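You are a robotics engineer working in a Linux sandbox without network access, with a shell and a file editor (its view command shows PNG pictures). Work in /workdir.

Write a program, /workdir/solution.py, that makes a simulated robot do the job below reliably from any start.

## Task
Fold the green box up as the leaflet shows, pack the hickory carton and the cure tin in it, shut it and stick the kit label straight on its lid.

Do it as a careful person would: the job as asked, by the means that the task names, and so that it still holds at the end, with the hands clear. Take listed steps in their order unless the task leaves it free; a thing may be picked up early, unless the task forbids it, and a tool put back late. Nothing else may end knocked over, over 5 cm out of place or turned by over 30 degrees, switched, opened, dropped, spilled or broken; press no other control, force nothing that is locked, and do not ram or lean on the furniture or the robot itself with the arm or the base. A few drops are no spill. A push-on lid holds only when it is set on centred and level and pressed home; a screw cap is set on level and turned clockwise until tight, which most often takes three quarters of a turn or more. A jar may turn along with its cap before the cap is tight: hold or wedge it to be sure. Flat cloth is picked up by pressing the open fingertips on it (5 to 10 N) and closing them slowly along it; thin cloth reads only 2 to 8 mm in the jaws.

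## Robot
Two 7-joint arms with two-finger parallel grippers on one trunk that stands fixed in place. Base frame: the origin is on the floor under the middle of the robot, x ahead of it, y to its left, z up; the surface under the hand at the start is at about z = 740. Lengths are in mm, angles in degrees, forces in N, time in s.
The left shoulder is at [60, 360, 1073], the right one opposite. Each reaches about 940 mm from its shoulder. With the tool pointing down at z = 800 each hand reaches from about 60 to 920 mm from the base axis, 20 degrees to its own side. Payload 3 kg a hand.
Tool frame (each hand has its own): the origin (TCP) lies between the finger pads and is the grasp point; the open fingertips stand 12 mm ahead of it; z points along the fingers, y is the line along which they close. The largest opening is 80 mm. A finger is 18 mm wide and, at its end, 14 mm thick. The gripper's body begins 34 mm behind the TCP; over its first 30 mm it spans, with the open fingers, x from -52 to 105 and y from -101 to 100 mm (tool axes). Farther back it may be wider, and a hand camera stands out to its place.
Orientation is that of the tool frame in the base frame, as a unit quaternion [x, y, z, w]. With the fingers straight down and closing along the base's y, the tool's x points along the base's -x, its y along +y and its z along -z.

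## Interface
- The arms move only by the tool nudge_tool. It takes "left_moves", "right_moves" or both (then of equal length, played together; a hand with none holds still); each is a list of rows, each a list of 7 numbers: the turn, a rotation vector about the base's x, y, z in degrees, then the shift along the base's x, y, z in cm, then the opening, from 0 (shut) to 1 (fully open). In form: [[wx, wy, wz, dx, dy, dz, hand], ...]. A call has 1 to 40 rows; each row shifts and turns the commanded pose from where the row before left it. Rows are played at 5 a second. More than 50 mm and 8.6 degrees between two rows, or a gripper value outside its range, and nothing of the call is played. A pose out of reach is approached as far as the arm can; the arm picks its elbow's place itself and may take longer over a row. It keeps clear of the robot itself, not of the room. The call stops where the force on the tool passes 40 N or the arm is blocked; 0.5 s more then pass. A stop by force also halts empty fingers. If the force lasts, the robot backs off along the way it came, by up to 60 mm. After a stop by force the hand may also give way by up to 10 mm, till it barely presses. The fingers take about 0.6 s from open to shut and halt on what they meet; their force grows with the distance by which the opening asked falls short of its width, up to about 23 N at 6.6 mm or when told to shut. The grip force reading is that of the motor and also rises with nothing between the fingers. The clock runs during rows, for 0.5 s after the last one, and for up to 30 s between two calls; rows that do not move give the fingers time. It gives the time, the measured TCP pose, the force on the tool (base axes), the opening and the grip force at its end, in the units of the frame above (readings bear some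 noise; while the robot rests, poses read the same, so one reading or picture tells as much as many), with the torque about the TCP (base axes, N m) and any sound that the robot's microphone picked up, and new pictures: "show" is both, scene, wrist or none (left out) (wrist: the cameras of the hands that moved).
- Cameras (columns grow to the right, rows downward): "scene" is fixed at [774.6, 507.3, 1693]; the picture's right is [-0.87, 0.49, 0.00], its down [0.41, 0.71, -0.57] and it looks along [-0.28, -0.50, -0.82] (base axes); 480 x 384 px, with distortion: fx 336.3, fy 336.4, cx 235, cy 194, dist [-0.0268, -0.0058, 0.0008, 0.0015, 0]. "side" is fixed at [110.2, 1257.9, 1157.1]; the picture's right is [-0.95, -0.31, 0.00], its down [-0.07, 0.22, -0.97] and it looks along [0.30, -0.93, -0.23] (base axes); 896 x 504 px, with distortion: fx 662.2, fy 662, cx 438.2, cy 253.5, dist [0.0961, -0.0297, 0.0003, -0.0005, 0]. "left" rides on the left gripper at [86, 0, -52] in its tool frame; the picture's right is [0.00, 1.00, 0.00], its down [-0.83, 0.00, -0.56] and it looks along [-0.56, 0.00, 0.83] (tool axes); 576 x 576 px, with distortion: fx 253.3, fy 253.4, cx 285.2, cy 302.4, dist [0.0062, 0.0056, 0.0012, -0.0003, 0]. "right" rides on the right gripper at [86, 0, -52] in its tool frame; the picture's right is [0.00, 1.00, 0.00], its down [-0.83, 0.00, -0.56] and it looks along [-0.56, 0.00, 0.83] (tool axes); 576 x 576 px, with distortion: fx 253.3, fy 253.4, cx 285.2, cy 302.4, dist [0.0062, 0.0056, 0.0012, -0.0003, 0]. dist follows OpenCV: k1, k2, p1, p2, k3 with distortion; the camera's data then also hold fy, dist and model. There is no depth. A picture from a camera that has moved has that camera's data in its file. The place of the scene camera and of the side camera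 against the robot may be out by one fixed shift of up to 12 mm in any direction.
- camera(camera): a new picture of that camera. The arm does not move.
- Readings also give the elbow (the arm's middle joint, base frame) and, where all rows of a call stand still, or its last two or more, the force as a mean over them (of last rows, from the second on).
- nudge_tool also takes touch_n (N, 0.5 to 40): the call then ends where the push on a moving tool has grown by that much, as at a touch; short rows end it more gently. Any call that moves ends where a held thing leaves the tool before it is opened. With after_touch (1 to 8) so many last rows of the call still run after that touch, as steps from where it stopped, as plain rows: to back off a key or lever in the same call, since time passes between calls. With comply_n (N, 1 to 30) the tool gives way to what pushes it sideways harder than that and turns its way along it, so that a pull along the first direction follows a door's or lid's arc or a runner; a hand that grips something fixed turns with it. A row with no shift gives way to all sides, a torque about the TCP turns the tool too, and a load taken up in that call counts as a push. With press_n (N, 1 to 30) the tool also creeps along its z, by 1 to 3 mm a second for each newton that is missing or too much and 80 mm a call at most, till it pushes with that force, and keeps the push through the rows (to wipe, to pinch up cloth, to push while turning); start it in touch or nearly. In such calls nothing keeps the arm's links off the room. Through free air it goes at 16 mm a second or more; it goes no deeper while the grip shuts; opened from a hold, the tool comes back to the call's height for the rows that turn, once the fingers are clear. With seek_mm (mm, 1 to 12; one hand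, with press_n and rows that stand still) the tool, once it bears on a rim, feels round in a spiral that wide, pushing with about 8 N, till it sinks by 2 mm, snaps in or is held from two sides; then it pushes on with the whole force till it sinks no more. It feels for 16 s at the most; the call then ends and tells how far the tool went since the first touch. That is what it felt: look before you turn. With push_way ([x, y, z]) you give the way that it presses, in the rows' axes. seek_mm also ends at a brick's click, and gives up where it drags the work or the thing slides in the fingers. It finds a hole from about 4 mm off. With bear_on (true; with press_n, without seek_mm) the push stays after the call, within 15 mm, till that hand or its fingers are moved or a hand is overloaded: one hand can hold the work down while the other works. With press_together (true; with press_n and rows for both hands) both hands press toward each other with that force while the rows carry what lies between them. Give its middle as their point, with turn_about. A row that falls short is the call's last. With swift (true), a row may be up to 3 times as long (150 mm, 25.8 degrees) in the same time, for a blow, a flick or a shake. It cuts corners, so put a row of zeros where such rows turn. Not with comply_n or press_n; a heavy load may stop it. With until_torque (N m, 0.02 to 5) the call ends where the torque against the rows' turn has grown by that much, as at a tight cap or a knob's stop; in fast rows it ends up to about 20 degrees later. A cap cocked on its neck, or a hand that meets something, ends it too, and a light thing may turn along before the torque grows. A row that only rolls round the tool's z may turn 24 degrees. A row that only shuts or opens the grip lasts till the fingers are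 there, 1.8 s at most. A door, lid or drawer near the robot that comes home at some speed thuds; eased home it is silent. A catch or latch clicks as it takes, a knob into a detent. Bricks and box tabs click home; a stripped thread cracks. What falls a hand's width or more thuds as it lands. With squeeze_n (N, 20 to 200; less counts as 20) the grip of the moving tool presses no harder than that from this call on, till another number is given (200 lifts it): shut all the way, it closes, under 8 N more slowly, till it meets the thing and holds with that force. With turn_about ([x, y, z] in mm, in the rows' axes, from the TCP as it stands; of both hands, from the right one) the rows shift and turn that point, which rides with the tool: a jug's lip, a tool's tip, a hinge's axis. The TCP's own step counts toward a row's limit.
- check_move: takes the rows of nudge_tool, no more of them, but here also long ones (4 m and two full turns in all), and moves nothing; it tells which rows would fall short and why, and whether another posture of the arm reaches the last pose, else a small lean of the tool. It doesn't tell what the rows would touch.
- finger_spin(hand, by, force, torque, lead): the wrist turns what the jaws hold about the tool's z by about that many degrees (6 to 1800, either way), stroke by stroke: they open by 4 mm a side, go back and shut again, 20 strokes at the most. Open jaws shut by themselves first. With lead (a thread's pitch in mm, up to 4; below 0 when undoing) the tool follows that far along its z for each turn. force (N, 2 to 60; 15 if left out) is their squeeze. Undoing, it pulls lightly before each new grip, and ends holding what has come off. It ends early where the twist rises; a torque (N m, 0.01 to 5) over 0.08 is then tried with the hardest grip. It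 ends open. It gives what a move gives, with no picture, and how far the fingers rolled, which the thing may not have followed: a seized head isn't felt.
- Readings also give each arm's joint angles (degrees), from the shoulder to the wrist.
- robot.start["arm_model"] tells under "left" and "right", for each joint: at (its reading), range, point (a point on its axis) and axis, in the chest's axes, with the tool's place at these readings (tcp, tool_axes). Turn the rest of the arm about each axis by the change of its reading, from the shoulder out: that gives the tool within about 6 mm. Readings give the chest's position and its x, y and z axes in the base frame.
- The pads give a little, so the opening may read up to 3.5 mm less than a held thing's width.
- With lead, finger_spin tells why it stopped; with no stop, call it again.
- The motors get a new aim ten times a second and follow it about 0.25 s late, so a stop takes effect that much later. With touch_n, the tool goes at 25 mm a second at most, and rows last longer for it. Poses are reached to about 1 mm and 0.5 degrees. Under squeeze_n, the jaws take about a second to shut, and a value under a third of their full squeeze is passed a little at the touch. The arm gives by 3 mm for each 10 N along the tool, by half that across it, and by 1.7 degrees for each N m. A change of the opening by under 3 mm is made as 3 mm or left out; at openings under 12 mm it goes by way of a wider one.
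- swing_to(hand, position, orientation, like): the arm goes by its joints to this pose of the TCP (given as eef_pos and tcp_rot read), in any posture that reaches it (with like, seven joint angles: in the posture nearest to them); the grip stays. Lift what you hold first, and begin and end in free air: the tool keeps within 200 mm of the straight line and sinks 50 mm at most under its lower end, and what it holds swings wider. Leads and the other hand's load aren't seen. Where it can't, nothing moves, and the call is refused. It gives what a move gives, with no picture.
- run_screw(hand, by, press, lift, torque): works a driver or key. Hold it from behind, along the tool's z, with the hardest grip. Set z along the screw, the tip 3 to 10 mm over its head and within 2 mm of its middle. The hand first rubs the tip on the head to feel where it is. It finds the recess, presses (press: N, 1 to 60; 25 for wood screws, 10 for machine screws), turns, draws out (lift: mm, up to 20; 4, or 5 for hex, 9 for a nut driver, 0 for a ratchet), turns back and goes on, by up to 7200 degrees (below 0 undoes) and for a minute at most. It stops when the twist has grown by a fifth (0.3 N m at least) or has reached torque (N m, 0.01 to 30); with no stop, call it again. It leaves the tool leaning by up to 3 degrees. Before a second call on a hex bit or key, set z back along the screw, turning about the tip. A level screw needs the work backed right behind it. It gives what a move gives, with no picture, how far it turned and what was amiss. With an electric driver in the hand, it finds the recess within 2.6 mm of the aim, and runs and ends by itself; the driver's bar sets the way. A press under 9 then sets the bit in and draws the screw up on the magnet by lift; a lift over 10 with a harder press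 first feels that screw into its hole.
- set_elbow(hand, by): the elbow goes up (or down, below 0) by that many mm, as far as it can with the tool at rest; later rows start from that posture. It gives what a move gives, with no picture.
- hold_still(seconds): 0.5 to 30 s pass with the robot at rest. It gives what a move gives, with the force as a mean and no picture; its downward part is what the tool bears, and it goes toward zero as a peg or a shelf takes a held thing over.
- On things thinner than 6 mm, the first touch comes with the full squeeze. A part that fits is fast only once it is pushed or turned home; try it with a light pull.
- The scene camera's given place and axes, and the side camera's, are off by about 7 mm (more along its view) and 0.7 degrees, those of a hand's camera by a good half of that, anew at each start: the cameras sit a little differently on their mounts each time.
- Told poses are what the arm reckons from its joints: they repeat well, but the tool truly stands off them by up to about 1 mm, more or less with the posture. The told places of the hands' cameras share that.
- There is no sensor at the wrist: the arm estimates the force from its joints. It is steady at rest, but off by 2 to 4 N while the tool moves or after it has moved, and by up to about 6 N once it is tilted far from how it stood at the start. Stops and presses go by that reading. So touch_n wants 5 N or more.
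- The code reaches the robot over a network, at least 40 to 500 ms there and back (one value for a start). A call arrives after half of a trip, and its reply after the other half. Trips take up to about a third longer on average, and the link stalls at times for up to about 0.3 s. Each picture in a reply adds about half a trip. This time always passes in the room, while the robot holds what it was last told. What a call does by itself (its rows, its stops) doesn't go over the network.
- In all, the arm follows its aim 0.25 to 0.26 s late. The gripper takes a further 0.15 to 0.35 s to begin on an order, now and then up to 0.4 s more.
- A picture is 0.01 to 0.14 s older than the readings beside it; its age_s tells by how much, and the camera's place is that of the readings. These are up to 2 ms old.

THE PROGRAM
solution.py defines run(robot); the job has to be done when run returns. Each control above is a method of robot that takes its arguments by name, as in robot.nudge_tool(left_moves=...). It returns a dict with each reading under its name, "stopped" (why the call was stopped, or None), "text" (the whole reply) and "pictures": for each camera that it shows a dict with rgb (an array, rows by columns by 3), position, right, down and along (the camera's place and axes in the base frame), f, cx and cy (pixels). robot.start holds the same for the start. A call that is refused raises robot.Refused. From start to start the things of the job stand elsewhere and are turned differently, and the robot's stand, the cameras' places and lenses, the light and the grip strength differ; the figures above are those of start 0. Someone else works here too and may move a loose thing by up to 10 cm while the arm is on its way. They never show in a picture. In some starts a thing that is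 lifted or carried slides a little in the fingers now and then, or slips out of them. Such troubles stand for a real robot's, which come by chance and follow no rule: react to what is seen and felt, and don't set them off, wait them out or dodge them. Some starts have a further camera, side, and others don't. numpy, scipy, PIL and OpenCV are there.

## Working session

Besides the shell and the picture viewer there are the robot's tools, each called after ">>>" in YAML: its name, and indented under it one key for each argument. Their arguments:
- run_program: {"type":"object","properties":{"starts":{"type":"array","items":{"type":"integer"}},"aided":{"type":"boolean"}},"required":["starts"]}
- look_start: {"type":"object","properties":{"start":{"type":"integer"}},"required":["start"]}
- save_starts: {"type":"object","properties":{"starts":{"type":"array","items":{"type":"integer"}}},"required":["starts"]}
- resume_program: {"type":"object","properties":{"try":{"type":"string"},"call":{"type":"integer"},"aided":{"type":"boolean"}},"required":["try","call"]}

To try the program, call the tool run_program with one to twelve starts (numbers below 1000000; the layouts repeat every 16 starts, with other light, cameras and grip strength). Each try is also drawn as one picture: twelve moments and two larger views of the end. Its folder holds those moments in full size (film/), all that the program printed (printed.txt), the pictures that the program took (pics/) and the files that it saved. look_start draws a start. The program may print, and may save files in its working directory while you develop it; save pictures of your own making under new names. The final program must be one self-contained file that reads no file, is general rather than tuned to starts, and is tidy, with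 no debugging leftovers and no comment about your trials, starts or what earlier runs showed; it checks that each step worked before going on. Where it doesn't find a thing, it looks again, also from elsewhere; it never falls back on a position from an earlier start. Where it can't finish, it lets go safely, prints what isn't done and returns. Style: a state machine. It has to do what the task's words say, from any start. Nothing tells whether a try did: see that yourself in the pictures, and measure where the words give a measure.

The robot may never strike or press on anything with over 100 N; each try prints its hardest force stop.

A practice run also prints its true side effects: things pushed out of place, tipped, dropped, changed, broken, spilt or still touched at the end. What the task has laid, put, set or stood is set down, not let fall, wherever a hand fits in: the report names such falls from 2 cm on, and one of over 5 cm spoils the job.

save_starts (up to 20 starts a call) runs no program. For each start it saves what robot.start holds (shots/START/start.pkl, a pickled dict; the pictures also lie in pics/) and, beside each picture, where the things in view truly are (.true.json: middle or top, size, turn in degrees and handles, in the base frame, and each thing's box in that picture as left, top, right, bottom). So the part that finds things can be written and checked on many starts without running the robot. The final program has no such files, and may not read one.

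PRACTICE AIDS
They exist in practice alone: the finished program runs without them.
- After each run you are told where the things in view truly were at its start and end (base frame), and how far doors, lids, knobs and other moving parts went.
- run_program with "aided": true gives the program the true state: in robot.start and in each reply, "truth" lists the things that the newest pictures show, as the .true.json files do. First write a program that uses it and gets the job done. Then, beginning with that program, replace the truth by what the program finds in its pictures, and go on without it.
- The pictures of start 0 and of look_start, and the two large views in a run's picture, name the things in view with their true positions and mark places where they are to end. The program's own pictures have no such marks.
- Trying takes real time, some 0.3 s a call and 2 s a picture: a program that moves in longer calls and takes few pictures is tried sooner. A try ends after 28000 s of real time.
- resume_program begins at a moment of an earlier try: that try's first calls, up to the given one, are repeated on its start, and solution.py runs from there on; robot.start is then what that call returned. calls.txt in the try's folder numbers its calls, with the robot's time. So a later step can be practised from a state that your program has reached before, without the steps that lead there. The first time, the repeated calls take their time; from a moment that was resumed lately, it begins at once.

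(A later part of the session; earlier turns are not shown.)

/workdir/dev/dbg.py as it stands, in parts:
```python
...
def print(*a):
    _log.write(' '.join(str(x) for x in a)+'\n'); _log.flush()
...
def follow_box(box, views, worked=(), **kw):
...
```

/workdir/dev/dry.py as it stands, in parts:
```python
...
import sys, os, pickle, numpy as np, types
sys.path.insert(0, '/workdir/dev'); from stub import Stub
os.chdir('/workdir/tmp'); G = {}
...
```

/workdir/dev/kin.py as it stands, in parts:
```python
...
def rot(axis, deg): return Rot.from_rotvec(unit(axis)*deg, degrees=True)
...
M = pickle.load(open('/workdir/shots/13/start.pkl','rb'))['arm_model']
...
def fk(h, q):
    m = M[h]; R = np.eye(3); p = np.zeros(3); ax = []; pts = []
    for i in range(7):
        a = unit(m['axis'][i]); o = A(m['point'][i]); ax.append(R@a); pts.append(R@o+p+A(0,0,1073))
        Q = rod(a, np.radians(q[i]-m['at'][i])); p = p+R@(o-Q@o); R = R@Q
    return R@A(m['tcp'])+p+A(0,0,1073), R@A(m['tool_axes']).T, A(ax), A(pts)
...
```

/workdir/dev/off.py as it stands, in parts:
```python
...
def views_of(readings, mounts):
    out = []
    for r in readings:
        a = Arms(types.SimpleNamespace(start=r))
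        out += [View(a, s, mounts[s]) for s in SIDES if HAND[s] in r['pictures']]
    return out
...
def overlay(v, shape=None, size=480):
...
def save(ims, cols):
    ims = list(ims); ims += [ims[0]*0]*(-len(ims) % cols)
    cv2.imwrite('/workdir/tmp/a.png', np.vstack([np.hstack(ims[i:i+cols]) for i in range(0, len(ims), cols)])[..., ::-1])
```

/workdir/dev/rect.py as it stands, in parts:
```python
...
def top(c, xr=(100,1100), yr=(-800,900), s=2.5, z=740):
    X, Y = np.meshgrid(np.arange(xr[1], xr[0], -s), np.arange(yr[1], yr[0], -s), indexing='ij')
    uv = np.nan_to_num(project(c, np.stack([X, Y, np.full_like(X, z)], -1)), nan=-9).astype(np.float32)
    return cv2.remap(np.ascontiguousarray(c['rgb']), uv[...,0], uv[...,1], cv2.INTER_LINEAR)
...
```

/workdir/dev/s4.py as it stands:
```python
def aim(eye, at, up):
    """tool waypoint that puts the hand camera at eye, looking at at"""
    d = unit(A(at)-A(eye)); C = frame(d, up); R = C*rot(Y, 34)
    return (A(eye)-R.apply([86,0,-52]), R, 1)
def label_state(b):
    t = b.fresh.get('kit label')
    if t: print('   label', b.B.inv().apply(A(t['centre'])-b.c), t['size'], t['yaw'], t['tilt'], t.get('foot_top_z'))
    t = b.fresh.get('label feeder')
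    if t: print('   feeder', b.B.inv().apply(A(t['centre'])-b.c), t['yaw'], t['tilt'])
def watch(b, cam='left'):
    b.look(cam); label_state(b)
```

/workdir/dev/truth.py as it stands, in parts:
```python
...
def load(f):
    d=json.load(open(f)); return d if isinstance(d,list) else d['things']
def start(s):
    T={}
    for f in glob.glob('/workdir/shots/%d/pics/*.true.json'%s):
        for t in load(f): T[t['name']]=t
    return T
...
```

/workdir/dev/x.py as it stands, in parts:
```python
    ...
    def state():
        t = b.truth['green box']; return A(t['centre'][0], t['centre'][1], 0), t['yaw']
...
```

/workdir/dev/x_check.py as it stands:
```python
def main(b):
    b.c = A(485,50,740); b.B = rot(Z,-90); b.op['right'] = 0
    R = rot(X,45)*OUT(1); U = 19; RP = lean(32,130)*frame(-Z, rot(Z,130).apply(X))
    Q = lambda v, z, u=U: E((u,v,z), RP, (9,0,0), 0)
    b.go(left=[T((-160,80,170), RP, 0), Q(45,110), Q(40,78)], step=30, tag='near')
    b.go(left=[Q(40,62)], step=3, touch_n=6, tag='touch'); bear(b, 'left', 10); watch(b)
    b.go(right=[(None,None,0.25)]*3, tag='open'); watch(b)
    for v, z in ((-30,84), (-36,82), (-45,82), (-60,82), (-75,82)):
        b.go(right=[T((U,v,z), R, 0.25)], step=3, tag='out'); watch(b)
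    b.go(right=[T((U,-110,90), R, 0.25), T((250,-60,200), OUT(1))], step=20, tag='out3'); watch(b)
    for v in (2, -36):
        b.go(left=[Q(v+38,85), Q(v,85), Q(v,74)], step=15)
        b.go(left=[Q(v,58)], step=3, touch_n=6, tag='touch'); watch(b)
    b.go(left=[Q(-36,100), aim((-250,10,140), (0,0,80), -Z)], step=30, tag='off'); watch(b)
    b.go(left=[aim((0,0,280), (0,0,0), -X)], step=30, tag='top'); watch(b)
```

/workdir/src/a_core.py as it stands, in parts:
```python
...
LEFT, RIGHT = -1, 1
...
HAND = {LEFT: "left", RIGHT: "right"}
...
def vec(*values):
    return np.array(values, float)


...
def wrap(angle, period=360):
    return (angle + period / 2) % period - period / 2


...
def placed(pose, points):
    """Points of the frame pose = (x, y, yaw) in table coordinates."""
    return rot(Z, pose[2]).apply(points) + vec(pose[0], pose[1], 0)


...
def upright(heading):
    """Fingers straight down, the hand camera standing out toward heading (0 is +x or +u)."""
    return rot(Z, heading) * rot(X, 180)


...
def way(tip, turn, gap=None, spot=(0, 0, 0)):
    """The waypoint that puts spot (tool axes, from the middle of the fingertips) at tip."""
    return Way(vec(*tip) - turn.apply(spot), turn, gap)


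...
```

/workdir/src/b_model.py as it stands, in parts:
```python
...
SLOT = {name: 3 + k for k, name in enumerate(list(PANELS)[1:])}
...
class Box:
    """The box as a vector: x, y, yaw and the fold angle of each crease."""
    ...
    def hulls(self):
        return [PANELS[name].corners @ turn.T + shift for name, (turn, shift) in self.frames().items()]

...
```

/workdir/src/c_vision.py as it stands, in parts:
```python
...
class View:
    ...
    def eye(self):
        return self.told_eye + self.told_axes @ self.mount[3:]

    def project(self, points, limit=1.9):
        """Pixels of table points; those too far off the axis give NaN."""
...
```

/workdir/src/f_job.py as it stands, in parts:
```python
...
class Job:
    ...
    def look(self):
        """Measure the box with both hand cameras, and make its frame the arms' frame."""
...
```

```bash
cd /workdir; ls runs/078_start0 runs/078_start0/pics; ls runs | wc -l; ls dev/*.png tmp | head -50; cat dev/rect.py; python3 - <<'E'
import json
print(json.dumps(json.load(open('/workdir/shots/13/pics/000_scene.true.json')))[:3000])
E
```

```text
116
tmp:
a.png
avg.npy
b.png
c12.py
c16.py
geom.py
k1.py
k2.py
k3.py
k4.py
k5.py
k6.py
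mos.py
scenes.png
survey.pkl
t.py
t1.py
t2.py
t3.py
x.py
import numpy as np, cv2, pickle, json, sys
def project(c, P):
    d = np.asarray(P, float)-np.array(c['position']); z = d@np.array(c['along']); zz = np.where(z > 1, z, np.nan)
    x = d@np.array(c['right'])/zz; y = d@np.array(c['down'])/zz
    k1,k2,p1,p2,k3 = c['dist']; r2 = x*x+y*y; r2 = np.where(r2 < 3.5, r2, np.nan); g = 1+k1*r2+k2*r2**2+k3*r2**3
    return np.stack([c['f']*(x*g+2*p1*x*y+p2*(r2+2*x*x))+c['cx'], c['fy']*(y*g+p1*(r2+2*y*y)+2*p2*x*y)+c['cy']], -1)
def top(c, xr=(100,1100), yr=(-800,900), s=2.5, z=740):
    X, Y = np.meshgrid(np.arange(xr[1], xr[0], -s), np.arange(yr[1], yr[0], -s), indexing='ij')
    uv = np.nan_to_num(project(c, np.stack([X, Y, np.full_like(X, z)], -1)), nan=-9).astype(np.float32)
    return cv2.remap(np.ascontiguousarray(c['rgb']), uv[...,0], uv[...,1], cv2.INTER_LINEAR)
if __name__ == '__main__':
    ims = []
    for k in range(16):
        s = pickle.load(open('/workdir/shots/%d/start.pkl'%k,'rb')); im = top(s['pictures']['scene'], s=3.4).copy()
        for x in range(200,1100,200): cv2.line(im,(0,int((1100-x)/3.4)),(8,int((1100-x)/3.4)),(255,255,0),1); cv2.putText(im,str(x),(10,int((1100-x)/3.4)+3),0,0.3,(255,255,0))
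        for y in range(-600,900,200):
            cv2.putText(im,str(y),(int((900-y)/3.4)-10,290),0,0.3,(255,255,0))
            for x in range(200,1100,200): cv2.circle(im,(int((900-y)/3.4),int((1100-x)/3.4)),1,(255,0,0),-1)
        cv2.putText(im,str(k),(470,15),0,0.5,(255,255,0)); ims.append(im)
    cv2.imwrite('/workdir/tmp/a.png', np.vstack([np.hstack(ims[i:i+4]) for i in range(0,16,4)])[...,::-1])
{"time_s": 0.0, "things": [{"name": "green box", "centre": [557.0, 101.0, 741.0], "size": [216.0, 133.0, 3.0], "yaw": -84.0, "tilt": 0, "foot_top_z": [740.0, 743.0], "box": [217, 161, 293, 225]}, {"name": "hickory carton", "centre": [721.0, 413.0, 750.0], "size": [110.0, 52.0, 21.0], "yaw": -80.0, "tilt": 0, "foot_top_z": [740.0, 761.0], "box": [112, 222, 154, 266]}, {"name": "green box inside", "top": [561.0, 101.0, 743.0], "size": [172.0, 106.0], "yaw": -84.0}, {"name": "cure tin", "centre": [501.0, 439.0, 750.0], "size": [90.0, 54.0, 21.0], "yaw": 119.0, "tilt": 0, "foot_top_z": [740.0, 761.0], "box": [196, 269, 223, 307]}, {"name": "kit label", "centre": [673.0, -256.0, 815.0], "size": [76.0, 114.0, 0.0], "yaw": -63.0, "tilt": 0, "foot_top_z": [814.0, 816.0], "box": [286, 89, 295, 100]}, {"name": "green box right wall top", "centre": [577.0, -75.0, 741.0], "moves": "turns", "axis": [-0.99, -0.11, 0.0], "pivot": [577.0, -72.0, 741.0], "now": 0.0, "shut_open": [90.0, 0.0], "box": [257, 146, 300, 157]}, {"name": "green box right inner wall", "centre": [581.0, -110.0, 741.0], "handles": [[583.0, -134.0, 741.0]], "moves": "turns", "axis": [-0.99, -0.11, 0.0], "pivot": [577.0, -78.0, 741.0], "now": 0.0, "shut_open": [90.0, 0.0], "box": [258, 136, 305, 157]}, {"name": "green box right outer wall", "centre": [573.0, -40.0, 741.0], "moves": "turns", "axis": [-0.99, -0.11, 0.0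], "pivot": [569.0, -7.0, 741.0], "now": 0.0, "shut_open": [90.0, 0.0], "box": [248, 147, 301, 172]}, {"name": "green box right front ear", "centre": [475.0, -44.0, 741.0], "handles": [[482.0, -68.0, 741.0]], "moves": "turns", "axis": [-0.99, -0.11, 0.0], "pivot": [470.0, -15.0, 741.0], "now": -0.0, "shut_open": [90.0, 0.0], "box": [294, 160, 318, 177]}, {"name": "green box right back ear", "centre": [669.0, -23.0, 741.0], "handles": [[668.0, -48.0, 741.0]], "moves": "turns", "axis": [-0.99, -0.11, 0.0], "pivot": [668.0, 7.0, 741.0], "now": 0.0, "shut_open": [90.0, 0.0], "box": [244, 148, 253, 160]}, {"name": "label feeder", "centre": [697.0, -245.0, 777.0], "size": [120.0, 118.0, 75.0], "yaw": -63.0, "tilt": 0, "foot_top_z": [740.0, 815.0], "box": [274, 99, 287, 124]}, {"name": "green box front wall", "centre": [459.0, 90.0, 741.0], "moves": "turns", "axis": [-0.11, 0.99, 0.0], "pivot": [491.0, 93.0, 741.0], "now": 0.0, "shut_open": [90.0, 0.0], "box": [268, 172, 316, 231]}, {"name": "green box back wall", "centre": [656.0, 111.0, 741.0], "moves": "turns", "axis": [0.11, -0.99, 0.0], "pivot": [624.0, 108.0, 741.0], "now": -0.0, "shut_open": [90.0, 0.0], "box": [193, 161, 241, 210]}, {"name": "green box left inner wall", "centre": [534.0, 311.0, 741.0], "handles": [[531.0, 336.0, 741.0]], "moves": "turns", "axis": [0.99, 0.11, 0.0], "pivot": [538.0, 280.0, 741.0], "now": 0.0, "shut_open": [90.0, 0.0], "box": [196, 229, 256, 263]}, {"name": "green box right lid wing", "centre": [767.0, 2.0, 741.0], "handles": [[784.0, -20.0, 741.0]], "moves": "turns", "axis": [-0.99, -0.11, 0.0], "ls: cannot access 'runs/078_start0': No such file or directory
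ls: cannot access 'runs/078_start0/pics': No such file or directory
ls: cannot access 'dev/*.png': No such file or directory
```

```bash
cd /workdir; ls -d runs/078* runs/079* runs/08*| tr '\n' ' '; python3 - <<'E'
import json,glob
names=set()
for f in glob.glob('/workdir/shots/*/pics/*.true.json'):
    for t in json.load(open(f))['things']: names.add(t['name'])
print(names)
for k in range(16):
    T={t['name']:t for f in glob.glob('/workdir/shots/%d/pics/*.true.json'%k) for t in json.load(open(f))['things']}
    print(k,[(n,t.get('centre'),t.get('yaw'),t.get('size')) for n,t in T.items() if 'leaf' in n or 'sheet' in n or 'card' in n])
E
```

```text
runs/078_start12 runs/078_start14 runs/078_start15 runs/078_start2 runs/078_start6 runs/079_start13 runs/080_start13 runs/081_start13 runs/082_start13 runs/083_start12 runs/083_start13 runs/083_start2 runs/084_start12 runs/085_start13 runs/086_start13 runs/087_start13 runs/088_start13 runs/089_start2 {'green box left outer wall', 'green box tuck flap', 'green box right lid wing', 'hickory carton', 'label feeder', 'green box left inner wall', 'crisp herb rasher', 'cure tin', 'green box left front ear', 'green box left lid wing', 'crisp pepper rasher', 'green box left back ear', 'curing kit leaflet', 'green box front wall', 'green box', 'green box left wall top', 'green box inside', 'green box back wall', 'green box right inner wall', 'green box right outer wall', 'green box right wall top', 'green box right back ear', 'crisp maple rasher', 'green box lid', 'green box right front ear', 'kit label'}
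0 []
1 []
2 []
3 [('curing kit leaflet', [841.0, -14.0, 873.0], -95.0, [420.0, 193.0, 265.0])]
4 []
5 []
6 []
7 []
8 []
9 [('curing kit leaflet', [961.0, -114.0, 873.0], -89.0, [420.0, 193.0, 265.0])]
10 []
11 []
12 []
13 []
14 []
15 []
```

```bash
cd /workdir; python3 dev/rect.py
```

```text
(no output)
```

View /workdir/tmp/a.png

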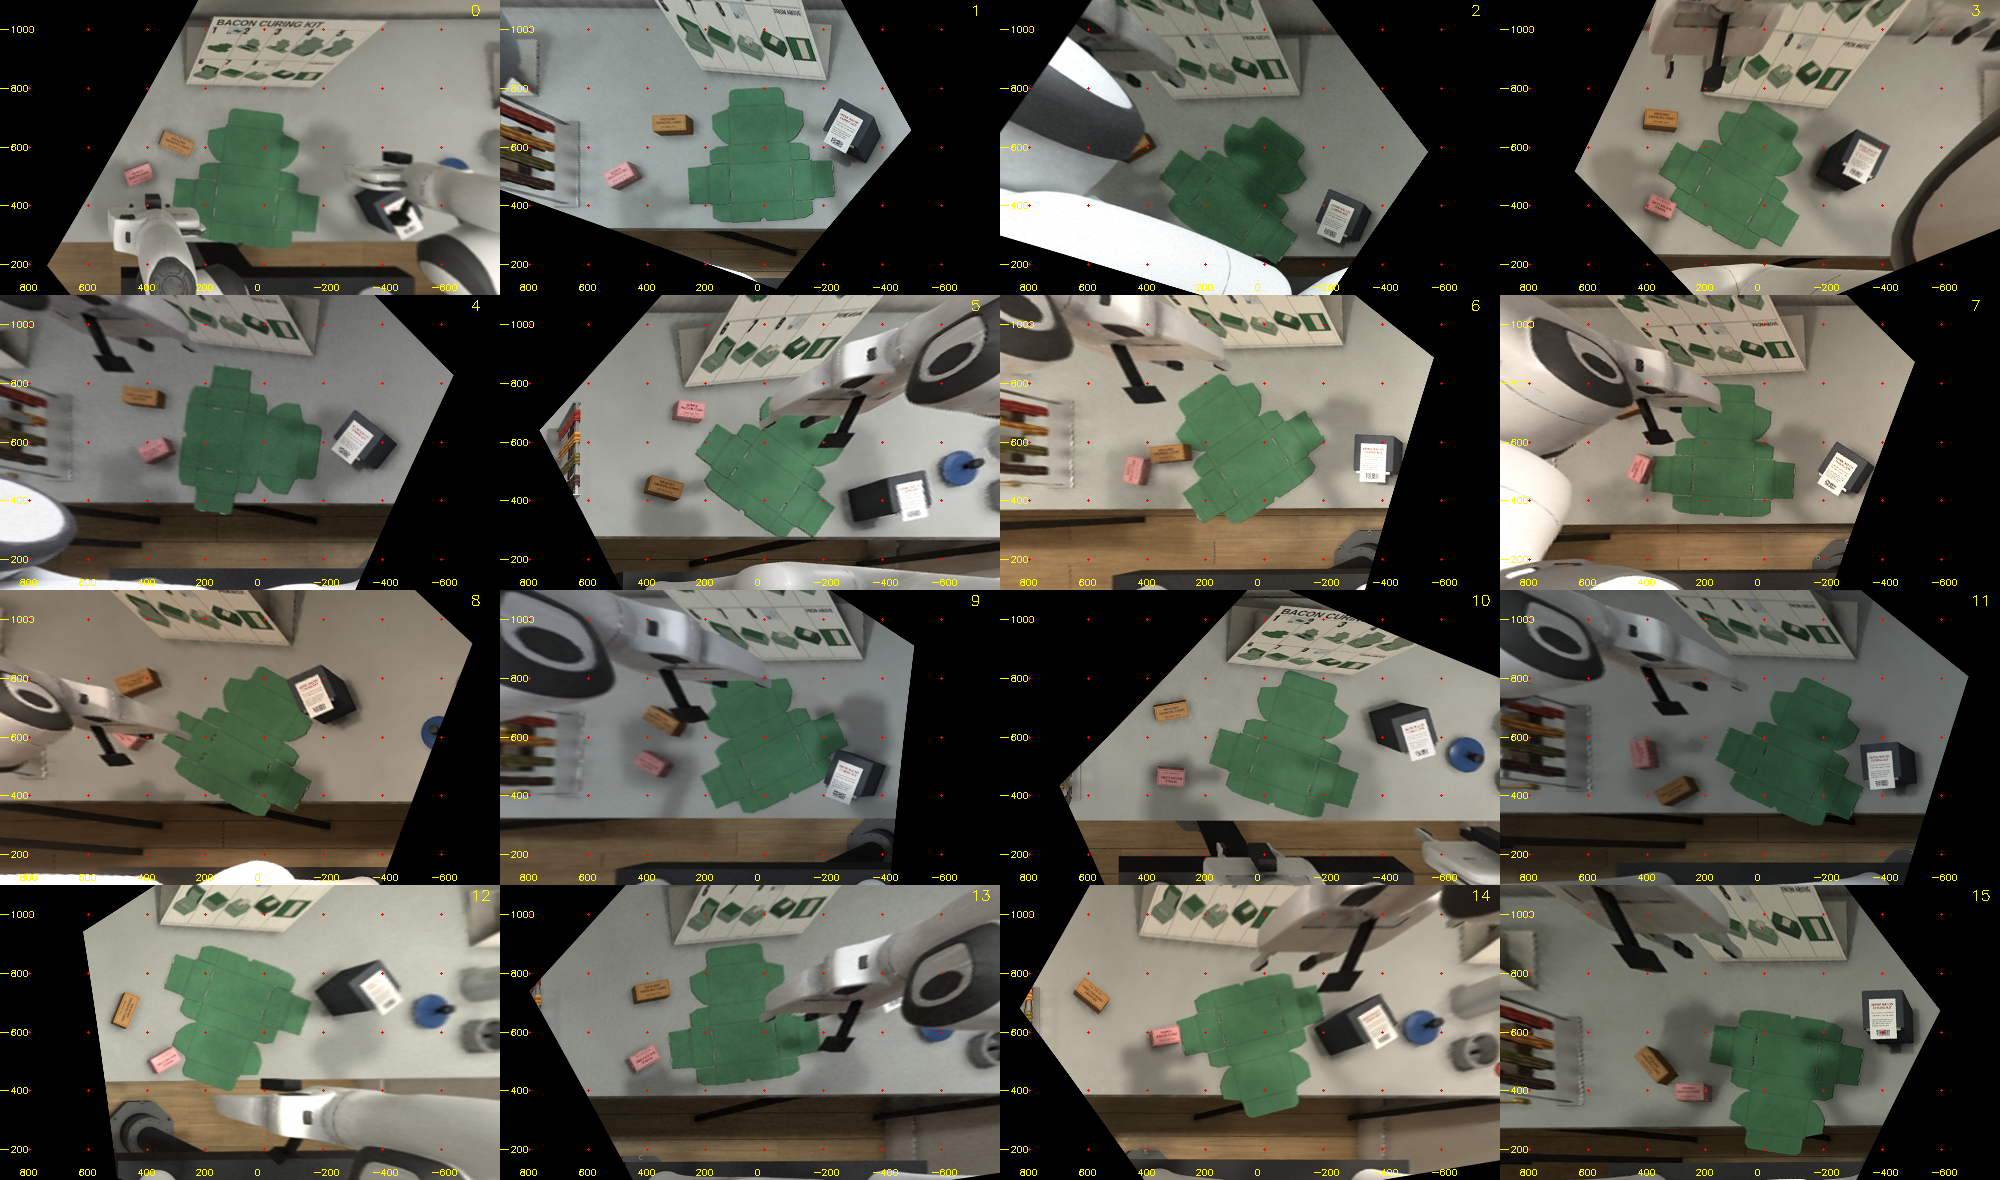

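```bash
cd /workdir; cat > tmp/t.py <<'E'
import sys; sys.path.insert(0,'/workdir/dev')
from rect import *
C={0:(880,-140),1:(940,-130),2:(880,-130),3:(860,-260),4:(1000,-120),5:(900,-180),6:(1010,-210),7:(930,-100),8:(1010,-10),9:(980,-270),10:(900,-130),11:(970,-200),12:(1040,-120),13:(1000,-70),15:(940,-220),14:(980,-50)}
ims=[]
for k in range(16):
    s = pickle.load(open('/workdir/shots/%d/start.pkl'%k,'rb')); x,y=C[k]
    im=top(s['pictures']['scene'],(x-100,x+100),(y-120,y+120),0.8).copy(); cv2.putText(im,str(k),(5,15),0,0.5,(255,255,0)); ims.append(im)
cv2.imwrite('/workdir/tmp/a.png', np.vstack([np.hstack(ims[i:i+4]) for i in range(0,16,4)])[...,::-1])
E
python3 tmp/t.py
```

```text
(no output)
```

View /workdir/tmp/a.png

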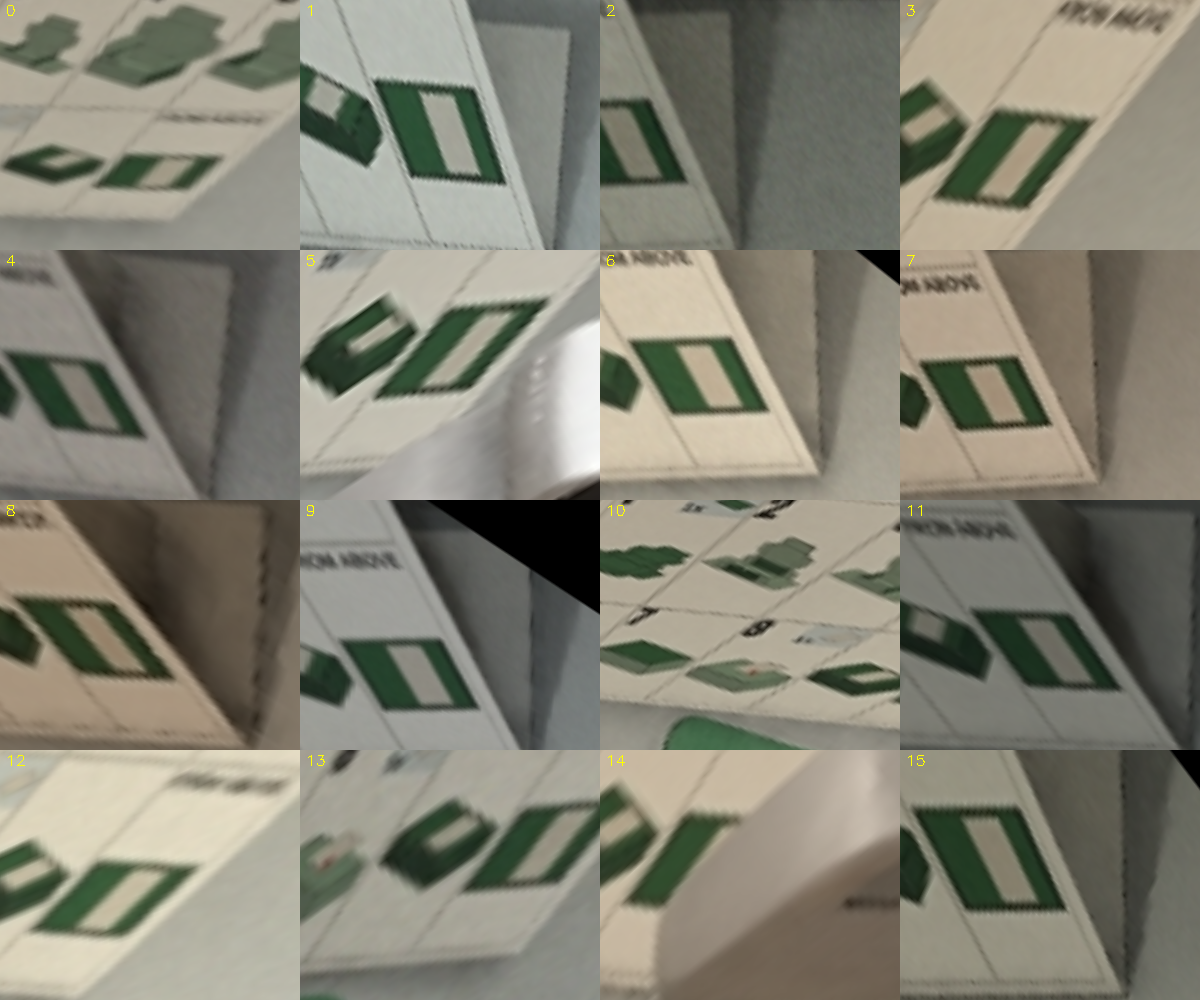

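```bash
cd /workdir; cat > tmp/k7.py <<'E'
import sys; sys.path.insert(0,'/workdir/dev')
exec(open('/workdir/dev/off.py').read())
import kin
def ikj3(h,p,R,j3,q0):
    lim=np.array(kin.M[h]['range']); q=np.array(q0,float); q[2]=j3; idx=[0,1,3,4,5,6]
    for k in range(60):
        t,Q,ax,pts=kin.fk(h,q); e=np.r_[(p-t)/300,Rotation.from_matrix(R.as_matrix()@Q.T).as_rotvec()]
        if np.abs(e).max()<1e-3: break
        J=np.vstack([np.cross(ax,t-pts).T/300,ax.T])[:,idx]; dq=np.linalg.solve(J.T@J+1e-3*np.eye(6),J.T@e); dq*=min(1,0.3/np.abs(dq).max()); q[idx]+=np.degrees(dq)
    return q,np.abs(e).max(),pts
def solve(side,w,pose,j3=15):
    h=HAND[side]; R=rot(Z,pose[2])*w.turn; p=placed(pose,w.tip)-R.apply(Z)*12+Z*740
    # go from upright at the same heading
    x=R.apply(X); R0=upright(np.degrees(np.arctan2(x[1],x[0]))); az=np.degrees(np.arctan2(p[1]+360*side,p[0]-60)); hd=np.degrees(np.arctan2(x[1],x[0]))
    q=np.array([az-j3,20,j3,120,0,50,wrap(az-hd+180+45)-45])
    q,e,pts=ikj3(h,p,R0,j3,q); d=(R*R0.inv()).as_rotvec()
    for t in np.linspace(0,1,7)[1:]: q,e,pts=ikj3(h,p,Rotation.from_rotvec(d*t)*R0,j3,q)
    return q,e,pts
if __name__=='__main__':
  for side,yaws in ((RIGHT,(-90,-30,0,20,40)),(LEFT,(-150,-180,-200))):
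    for x,y in ((500,50),(500,150),(570,120),(620,150)):
      for yaw in yaws:
        pose=vec(x,y,yaw); out=[]
        for flip in (0,180):
            out.append('lay%d %s'%(flip,solve(side,way((19,-26,86),rot(X,45)*upright(flip)),pose)[0].round()[[1,3,4,5,6]]))
        for flip in (0,180):
            out.append('prs%d %s'%(flip,solve(-side,way((19,40,68),rot(X,-20)*upright(flip)),pose)[0].round()[[1,3,4,5,6]]))
        print(HAND[side],pose,*out)
E
python3 tmp/k7.py | sed 's/\. / /g; s/\.\]/]/g; s/  */ /g'
```

```text
right [500 50 -90] lay0 [ 24 129 -103 37 48] lay180 [ 24 129 -103 37 228] prs0 [ 37 104 2 57 120] prs180 [ 37 104 2 57 300]
right [500 50 -30] lay0 [ 26 123 139 14 -249] lay180 [ 26 123 139 14 -69] prs0 [ 27 124 24 34 -205] prs180 [ 27 124 24 34 -25]
right [500 50 0] lay0 [ 28 123 85 30 -225] lay180 [ 28 123 85 30 -45] prs0 [ 23 134 40 19 -189] prs180 [ 23 134 40 19 -9]
right [500 50 20] lay0 [ 33 115 61 43 -221] lay180 [ 33 115 61 43 -41] prs0 [ 21 138 52 9 181] prs180 [ 21 138 52 9 1]
right [500 50 40] lay0 [ 39 103 42 57 -221] lay180 [ 39 103 42 57 -41] prs0 [ 21 141 61 -1 196] prs180 [ 21 141 61 -1 16]
right [500 150 -90] lay0 [ 33 114 -91 42 40] lay180 [ 33 114 -91 42 -140] prs0 [ 30 115 0 54 113] prs180 [ 30 115 0 54 293]
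right [500 150 -30] lay0 [ 40 127 -17 -28 -97] lay180 [ 40 127 -17 -28 83] prs0 [ 23 130 24 35 -215] prs180 [ 23 130 24 35 -35]
right [500 150 0] lay0 [ 36 111 83 24 -216] lay180 [ 36 111 83 24 -36] prs0 [ 18 140 43 21 -202] prs180 [ 18 140 43 21 -22]
right [500 150 20] lay0 [ 40 104 60 39 -212] lay180 [ 40 104 60 39 -32] prs0 [ 17 144 59 12 -195] prs180 [ 17 144 59 12 -15]
right [500 150 40] lay0 [ 47 90 42 56 -212] lay180 [ 47 90 42 56 -32] prs0 [ 16 145 78 3 169] prs180 [ 16 145 78 3 -10]
right [570 120 -90] lay0 [ 36 111 -95 38 36] lay180 [ 36 111 -95 38 216] prs0 [ 41 96 -2 62 115] prs180 [ 41 96 -2 62 295]
right [570 120 -30] lay0 [ 38 104 122 7 -231] lay180 [ 38 104 122 7 -51] prs0 [ 32 115 18 40 -208] prs180 [ 32 115 18 40 -28]
right [570 120 0] lay0 [ 40 104 71 29 -209] lay180 [ 40 104 71 29 -29] prs0 [ 27 126 31 25 -191] prs180 [ 27 126 31 25 -11]
right [570 120 20] lay0 [ 46 94 51 45 -208] lay180 [ 46 94 51 45 -28] prs0 [ 24 132 40 14 -179] prs180 [ 24 132 40 14 1]
right [570 120 40] lay0 [ 55 76 36 64 -210] lay180 [ 55 76 36 64 -30] prs0 [ 23 137 47 4 197] prs180 [ 23 137 47 4 17]
right [620 150 -90] lay0 [ 43 99 -90 38 28] lay180 [ 43 99 -90 38 208] prs0 [ 47 85 -5 68 112] prs180 [ 47 85 -5 68 292]
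right [620 150 -30] lay0 [ 45 94 99 5 -209] lay180 [ 45 94 99 5 -29] prs0 [ 38 105 14 46 -209] prs180 [ 38 105 14 46 -29]
right [620 150 0] lay0 [ 48 91 60 30 -199] lay180 [ 48 91 60 30 -19] prs0 [ 32 118 24 30 -190] prs180 [ 32 118 24 30 -10]
right [620 150 20] lay0 [ 55 76 44 50 -200] lay180 [ 55 76 44 50 -20] prs0 [ 29 125 31 19 -176] prs180 [ 29 125 31 19 4]
right [620 150 40] lay0 [ 71 46 31 75 -202] lay180 [ 71 46 31 75 -22] prs0 [ 27 131 34 8 203] prs180 [ 27 131 34 8 23]
left [ 500 50 -150] lay0 [ 17 138 136 22 -70] lay180 [ 17 138 136 22 110] prs0 [ 29 122 25 31 -17] prs180 [ 29 122 25 31 -197]
left [ 500 50 -180] lay0 [ 19 137 86 35 -54] lay180 [ 19 137 87 35 -234] prs0 [ 25 131 38 15 4] prs180 [ 25 131 38 15 -176]
left [ 500 50 -200] lay0 [ 23 130 61 46 -51] lay180 [ 23 130 61 46 -231] prs0 [ 25 134 37 4 27] prs180 [ 25 134 37 4 -153]
left [ 500 150 -150] lay0 [ 11 148 122 29 -67] lay180 [ 12 148 122 29 113] prs0 [ 37 109 20 33 -6] prs180 [ 37 109 20 33 -185]
left [ 500 150 -180] lay0 [ 15 143 77 41 -57] lay180 [ 15 143 77 41 -237] prs0 [ 33 119 22 16 24] prs180 [ 33 119 22 16 -156]
left [ 500 150 -200] lay0 [ 20 135 54 51 -56] lay180 [ 20 135 54 51 -236] prs0 [ 33 123 2 7 63] prs180 [ 33 123 2 7 -117]
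left [ 570 120 -150] lay0 [ 20 135 115 24 -60] lay180 [ 20 135 115 24 120] prs0 [42 99 16 39 -8] prs180 [ 42 99 16 39 -188]
left [ 570 120 -180] lay0 [ 24 130 71 40 -49] lay180 [ 24 130 71 40 -229] prs0 [ 37 111 19 21 20] prs180 [ 37 111 19 22 -160]
left [ 570 120 -200] lay0 [ 29 121 49 53 -48] lay180 [ 29 121 49 53 -228] prs0 [ 36 116 7 12 52] prs180 [ 36 116 7 12 -128]
left [ 620 150 -150] lay0 [ 24 129 104 25 -53] lay180 [ 24 129 104 25 127] prs0 [51 82 11 47 -4] prs180 [ 51 82 11 47 -184]
left [ 620 150 -180] lay0 [ 28 122 63 43 -45] lay180 [ 28 122 63 43 -225] prs0 [45 97 12 28 25] prs180 [ 45 97 12 28 -155]
left [ 620 150 -200] lay0 [ 35 111 43 57 -45] lay180 [ 35 111 43 57 -225] prs0 [ 43 102 2 19 55] prs180 [ 43 102 2 19 -125]
```

```bash
cd /workdir; cat dev/x_lay.py; grep -n "label\|def lay\|def peel" -i dev/s3.py dev/s4.py dev/x_check.py | head -40; sed -n '/def lay/,$p' dev/s3.py
```

```text
def main(b):
    b.c = A(485,50,740); b.B = rot(Z,-90); b.op['right'] = 0
    R = rot(X,45)*OUT(1); U = 19
    b.go(left=[T((-200,60,250), PSI(0), 1)], step=40)
    b.go(left=[aim((-250,10,140), (0,0,80), -Z)], right=[T((U,4,190), R, 0)], step=30, tag='near'); watch(b)
    P = lambda a, r, g=0: T((U,59-r*cosd(a),68+r*sind(a)), R, g/80)
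    b.go(right=[T((U,4,140), R, 0)], step=6, tag='touch'); watch(b)
    b.go(right=[P(45,89), P(38,89), P(30,88.5)], step=4, tag='30'); watch(b)
    b.go(right=[P(22,88), P(17,87), P(12,86)], step=4, tag='12'); watch(b)
    b.go(right=[P(12,86,8), P(12,86,16), P(12,86,16)], step=4, tag='open'); watch(b)
    b.go(right=[T((U,-45,84), R, 0.2)], step=4, tag='out1'); watch(b)
    b.go(right=[T((U,-75,84), R, 0.2)], step=4, tag='out2'); watch(b)
    b.go(right=[T((U,-100,120), R, 0.2)], step=8, tag='out3'); watch(b)
dev/s4.py:5:def label_state(b):
dev/s4.py:6:    t = b.fresh.get('kit label')
dev/s4.py:7:    if t: print('   label', b.B.inv().apply(A(t['centre'])-b.c), t['size'], t['yaw'], t['tilt'], t.get('foot_top_z'))
dev/s4.py:8:    t = b.fresh.get('label feeder')
dev/s4.py:11:    b.look(cam); label_state(b)
```

```bash
cd /workdir; cat > dev/lk.py <<'E'
"""lk.py look.pkl [refit]: overlay of a saved look"""
exec(open('/workdir/dev/off.py').read())
NAMES = {'front': 'front wall', 'back': 'back wall', 'lid': 'lid', 'tuck': 'tuck flap', 'outer': 'outer wall', 'rim': 'wall top', 'inner': 'inner wall', 'front ear': 'front ear', 'back ear': 'back ear', 'wing': 'lid wing'}
SH = {'front': 'F', 'back': 'B', 'lid': 'lid', 'tuck': 'tk', 'outer': 'O', 'rim': 'T', 'inner': 'I', 'front ear': 'fe', 'back ear': 'be', 'wing': 'w'}
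tn = lambda c: 'green box '+(NAMES[c] if isinstance(c, str) else HAND[c[1]]+' '+NAMES[c[0]])
sh = lambda c: SH[c] if isinstance(c, str) else HAND[c[1]][0].upper()+SH[c[0]]
def load(f):
    d = pickle.load(open(f, 'rb')); r = d['reading']
    for p in r['pictures'].values(): p['rgb'] = cv2.imdecode(p['rgb'], 1)
    d['views'] = views_of([r], d['mounts']); d['fresh'] = {t['name']: t for t in r.get('truth') or []}
    return d
def true_box(d):
    b = Box(d['result']); T = d['fresh']
    if 'green box' in T: b.state[:3] = (*T['green box']['centre'][:2], T['green box']['yaw'])
    for c in SLOT:
        if tn(c) in T: b[c] = T[tn(c)]['now']
    return b
def show(b, d):
    t = true_box(d); e = b.pose-t.pose
    return 'err[%.1f %.1f %.1f] ' % (e[0], e[1], wrap(e[2]))+' '.join('%s=%.0f' % (sh(c), b[c])+('(%.0f)' % t[c] if abs(t[c]-b[c]) > 3 else '') for c in SLOT if abs(t[c]-b[c]) > 3 or c in d['worked'])
def crop(v, b, size=600):
    im = overlay(v, b, 576); px = v.project(np.vstack(b.hulls())); lo, hi = np.nanmin(px, 0), np.nanmax(px, 0); c = (lo+hi)/2; r = max(hi-lo)/2+15
    return cv2.warpAffine(im, np.array([[1, 0, r-c[0]], [0, 1, r-c[1]]])*size/(2*r), (size, size), flags=cv2.INTER_CUBIC)
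if __name__ == '__main__':
    ims = []
    for f in [a for a in sys.argv[1:] if a.endswith('.pkl')]:
        d = load(f); b = Box(d['result'])
        if 'refit' in sys.argv: b = Box(d['prior']); print('q=%.2f' % follow_box(b, d['views'], d['worked']), end=' ')
        if 'true' in sys.argv: b = true_box(d)
        print(f[-25:], show(b, d)); ims += [crop(v, b) for v in d['views']]
    save(ims, 2 if len(ims) <= 4 else 4)
E
python3 dev/lk.py runs/104_start13/look299.pkl runs/104_start13/look279.pkl true
```

```text
s/104_start13/look299.pkl err[0.0 0.0 0.0] lid=91
s/104_start13/look279.pkl err[0.0 0.0 0.0] lid=-28 tk=52
```

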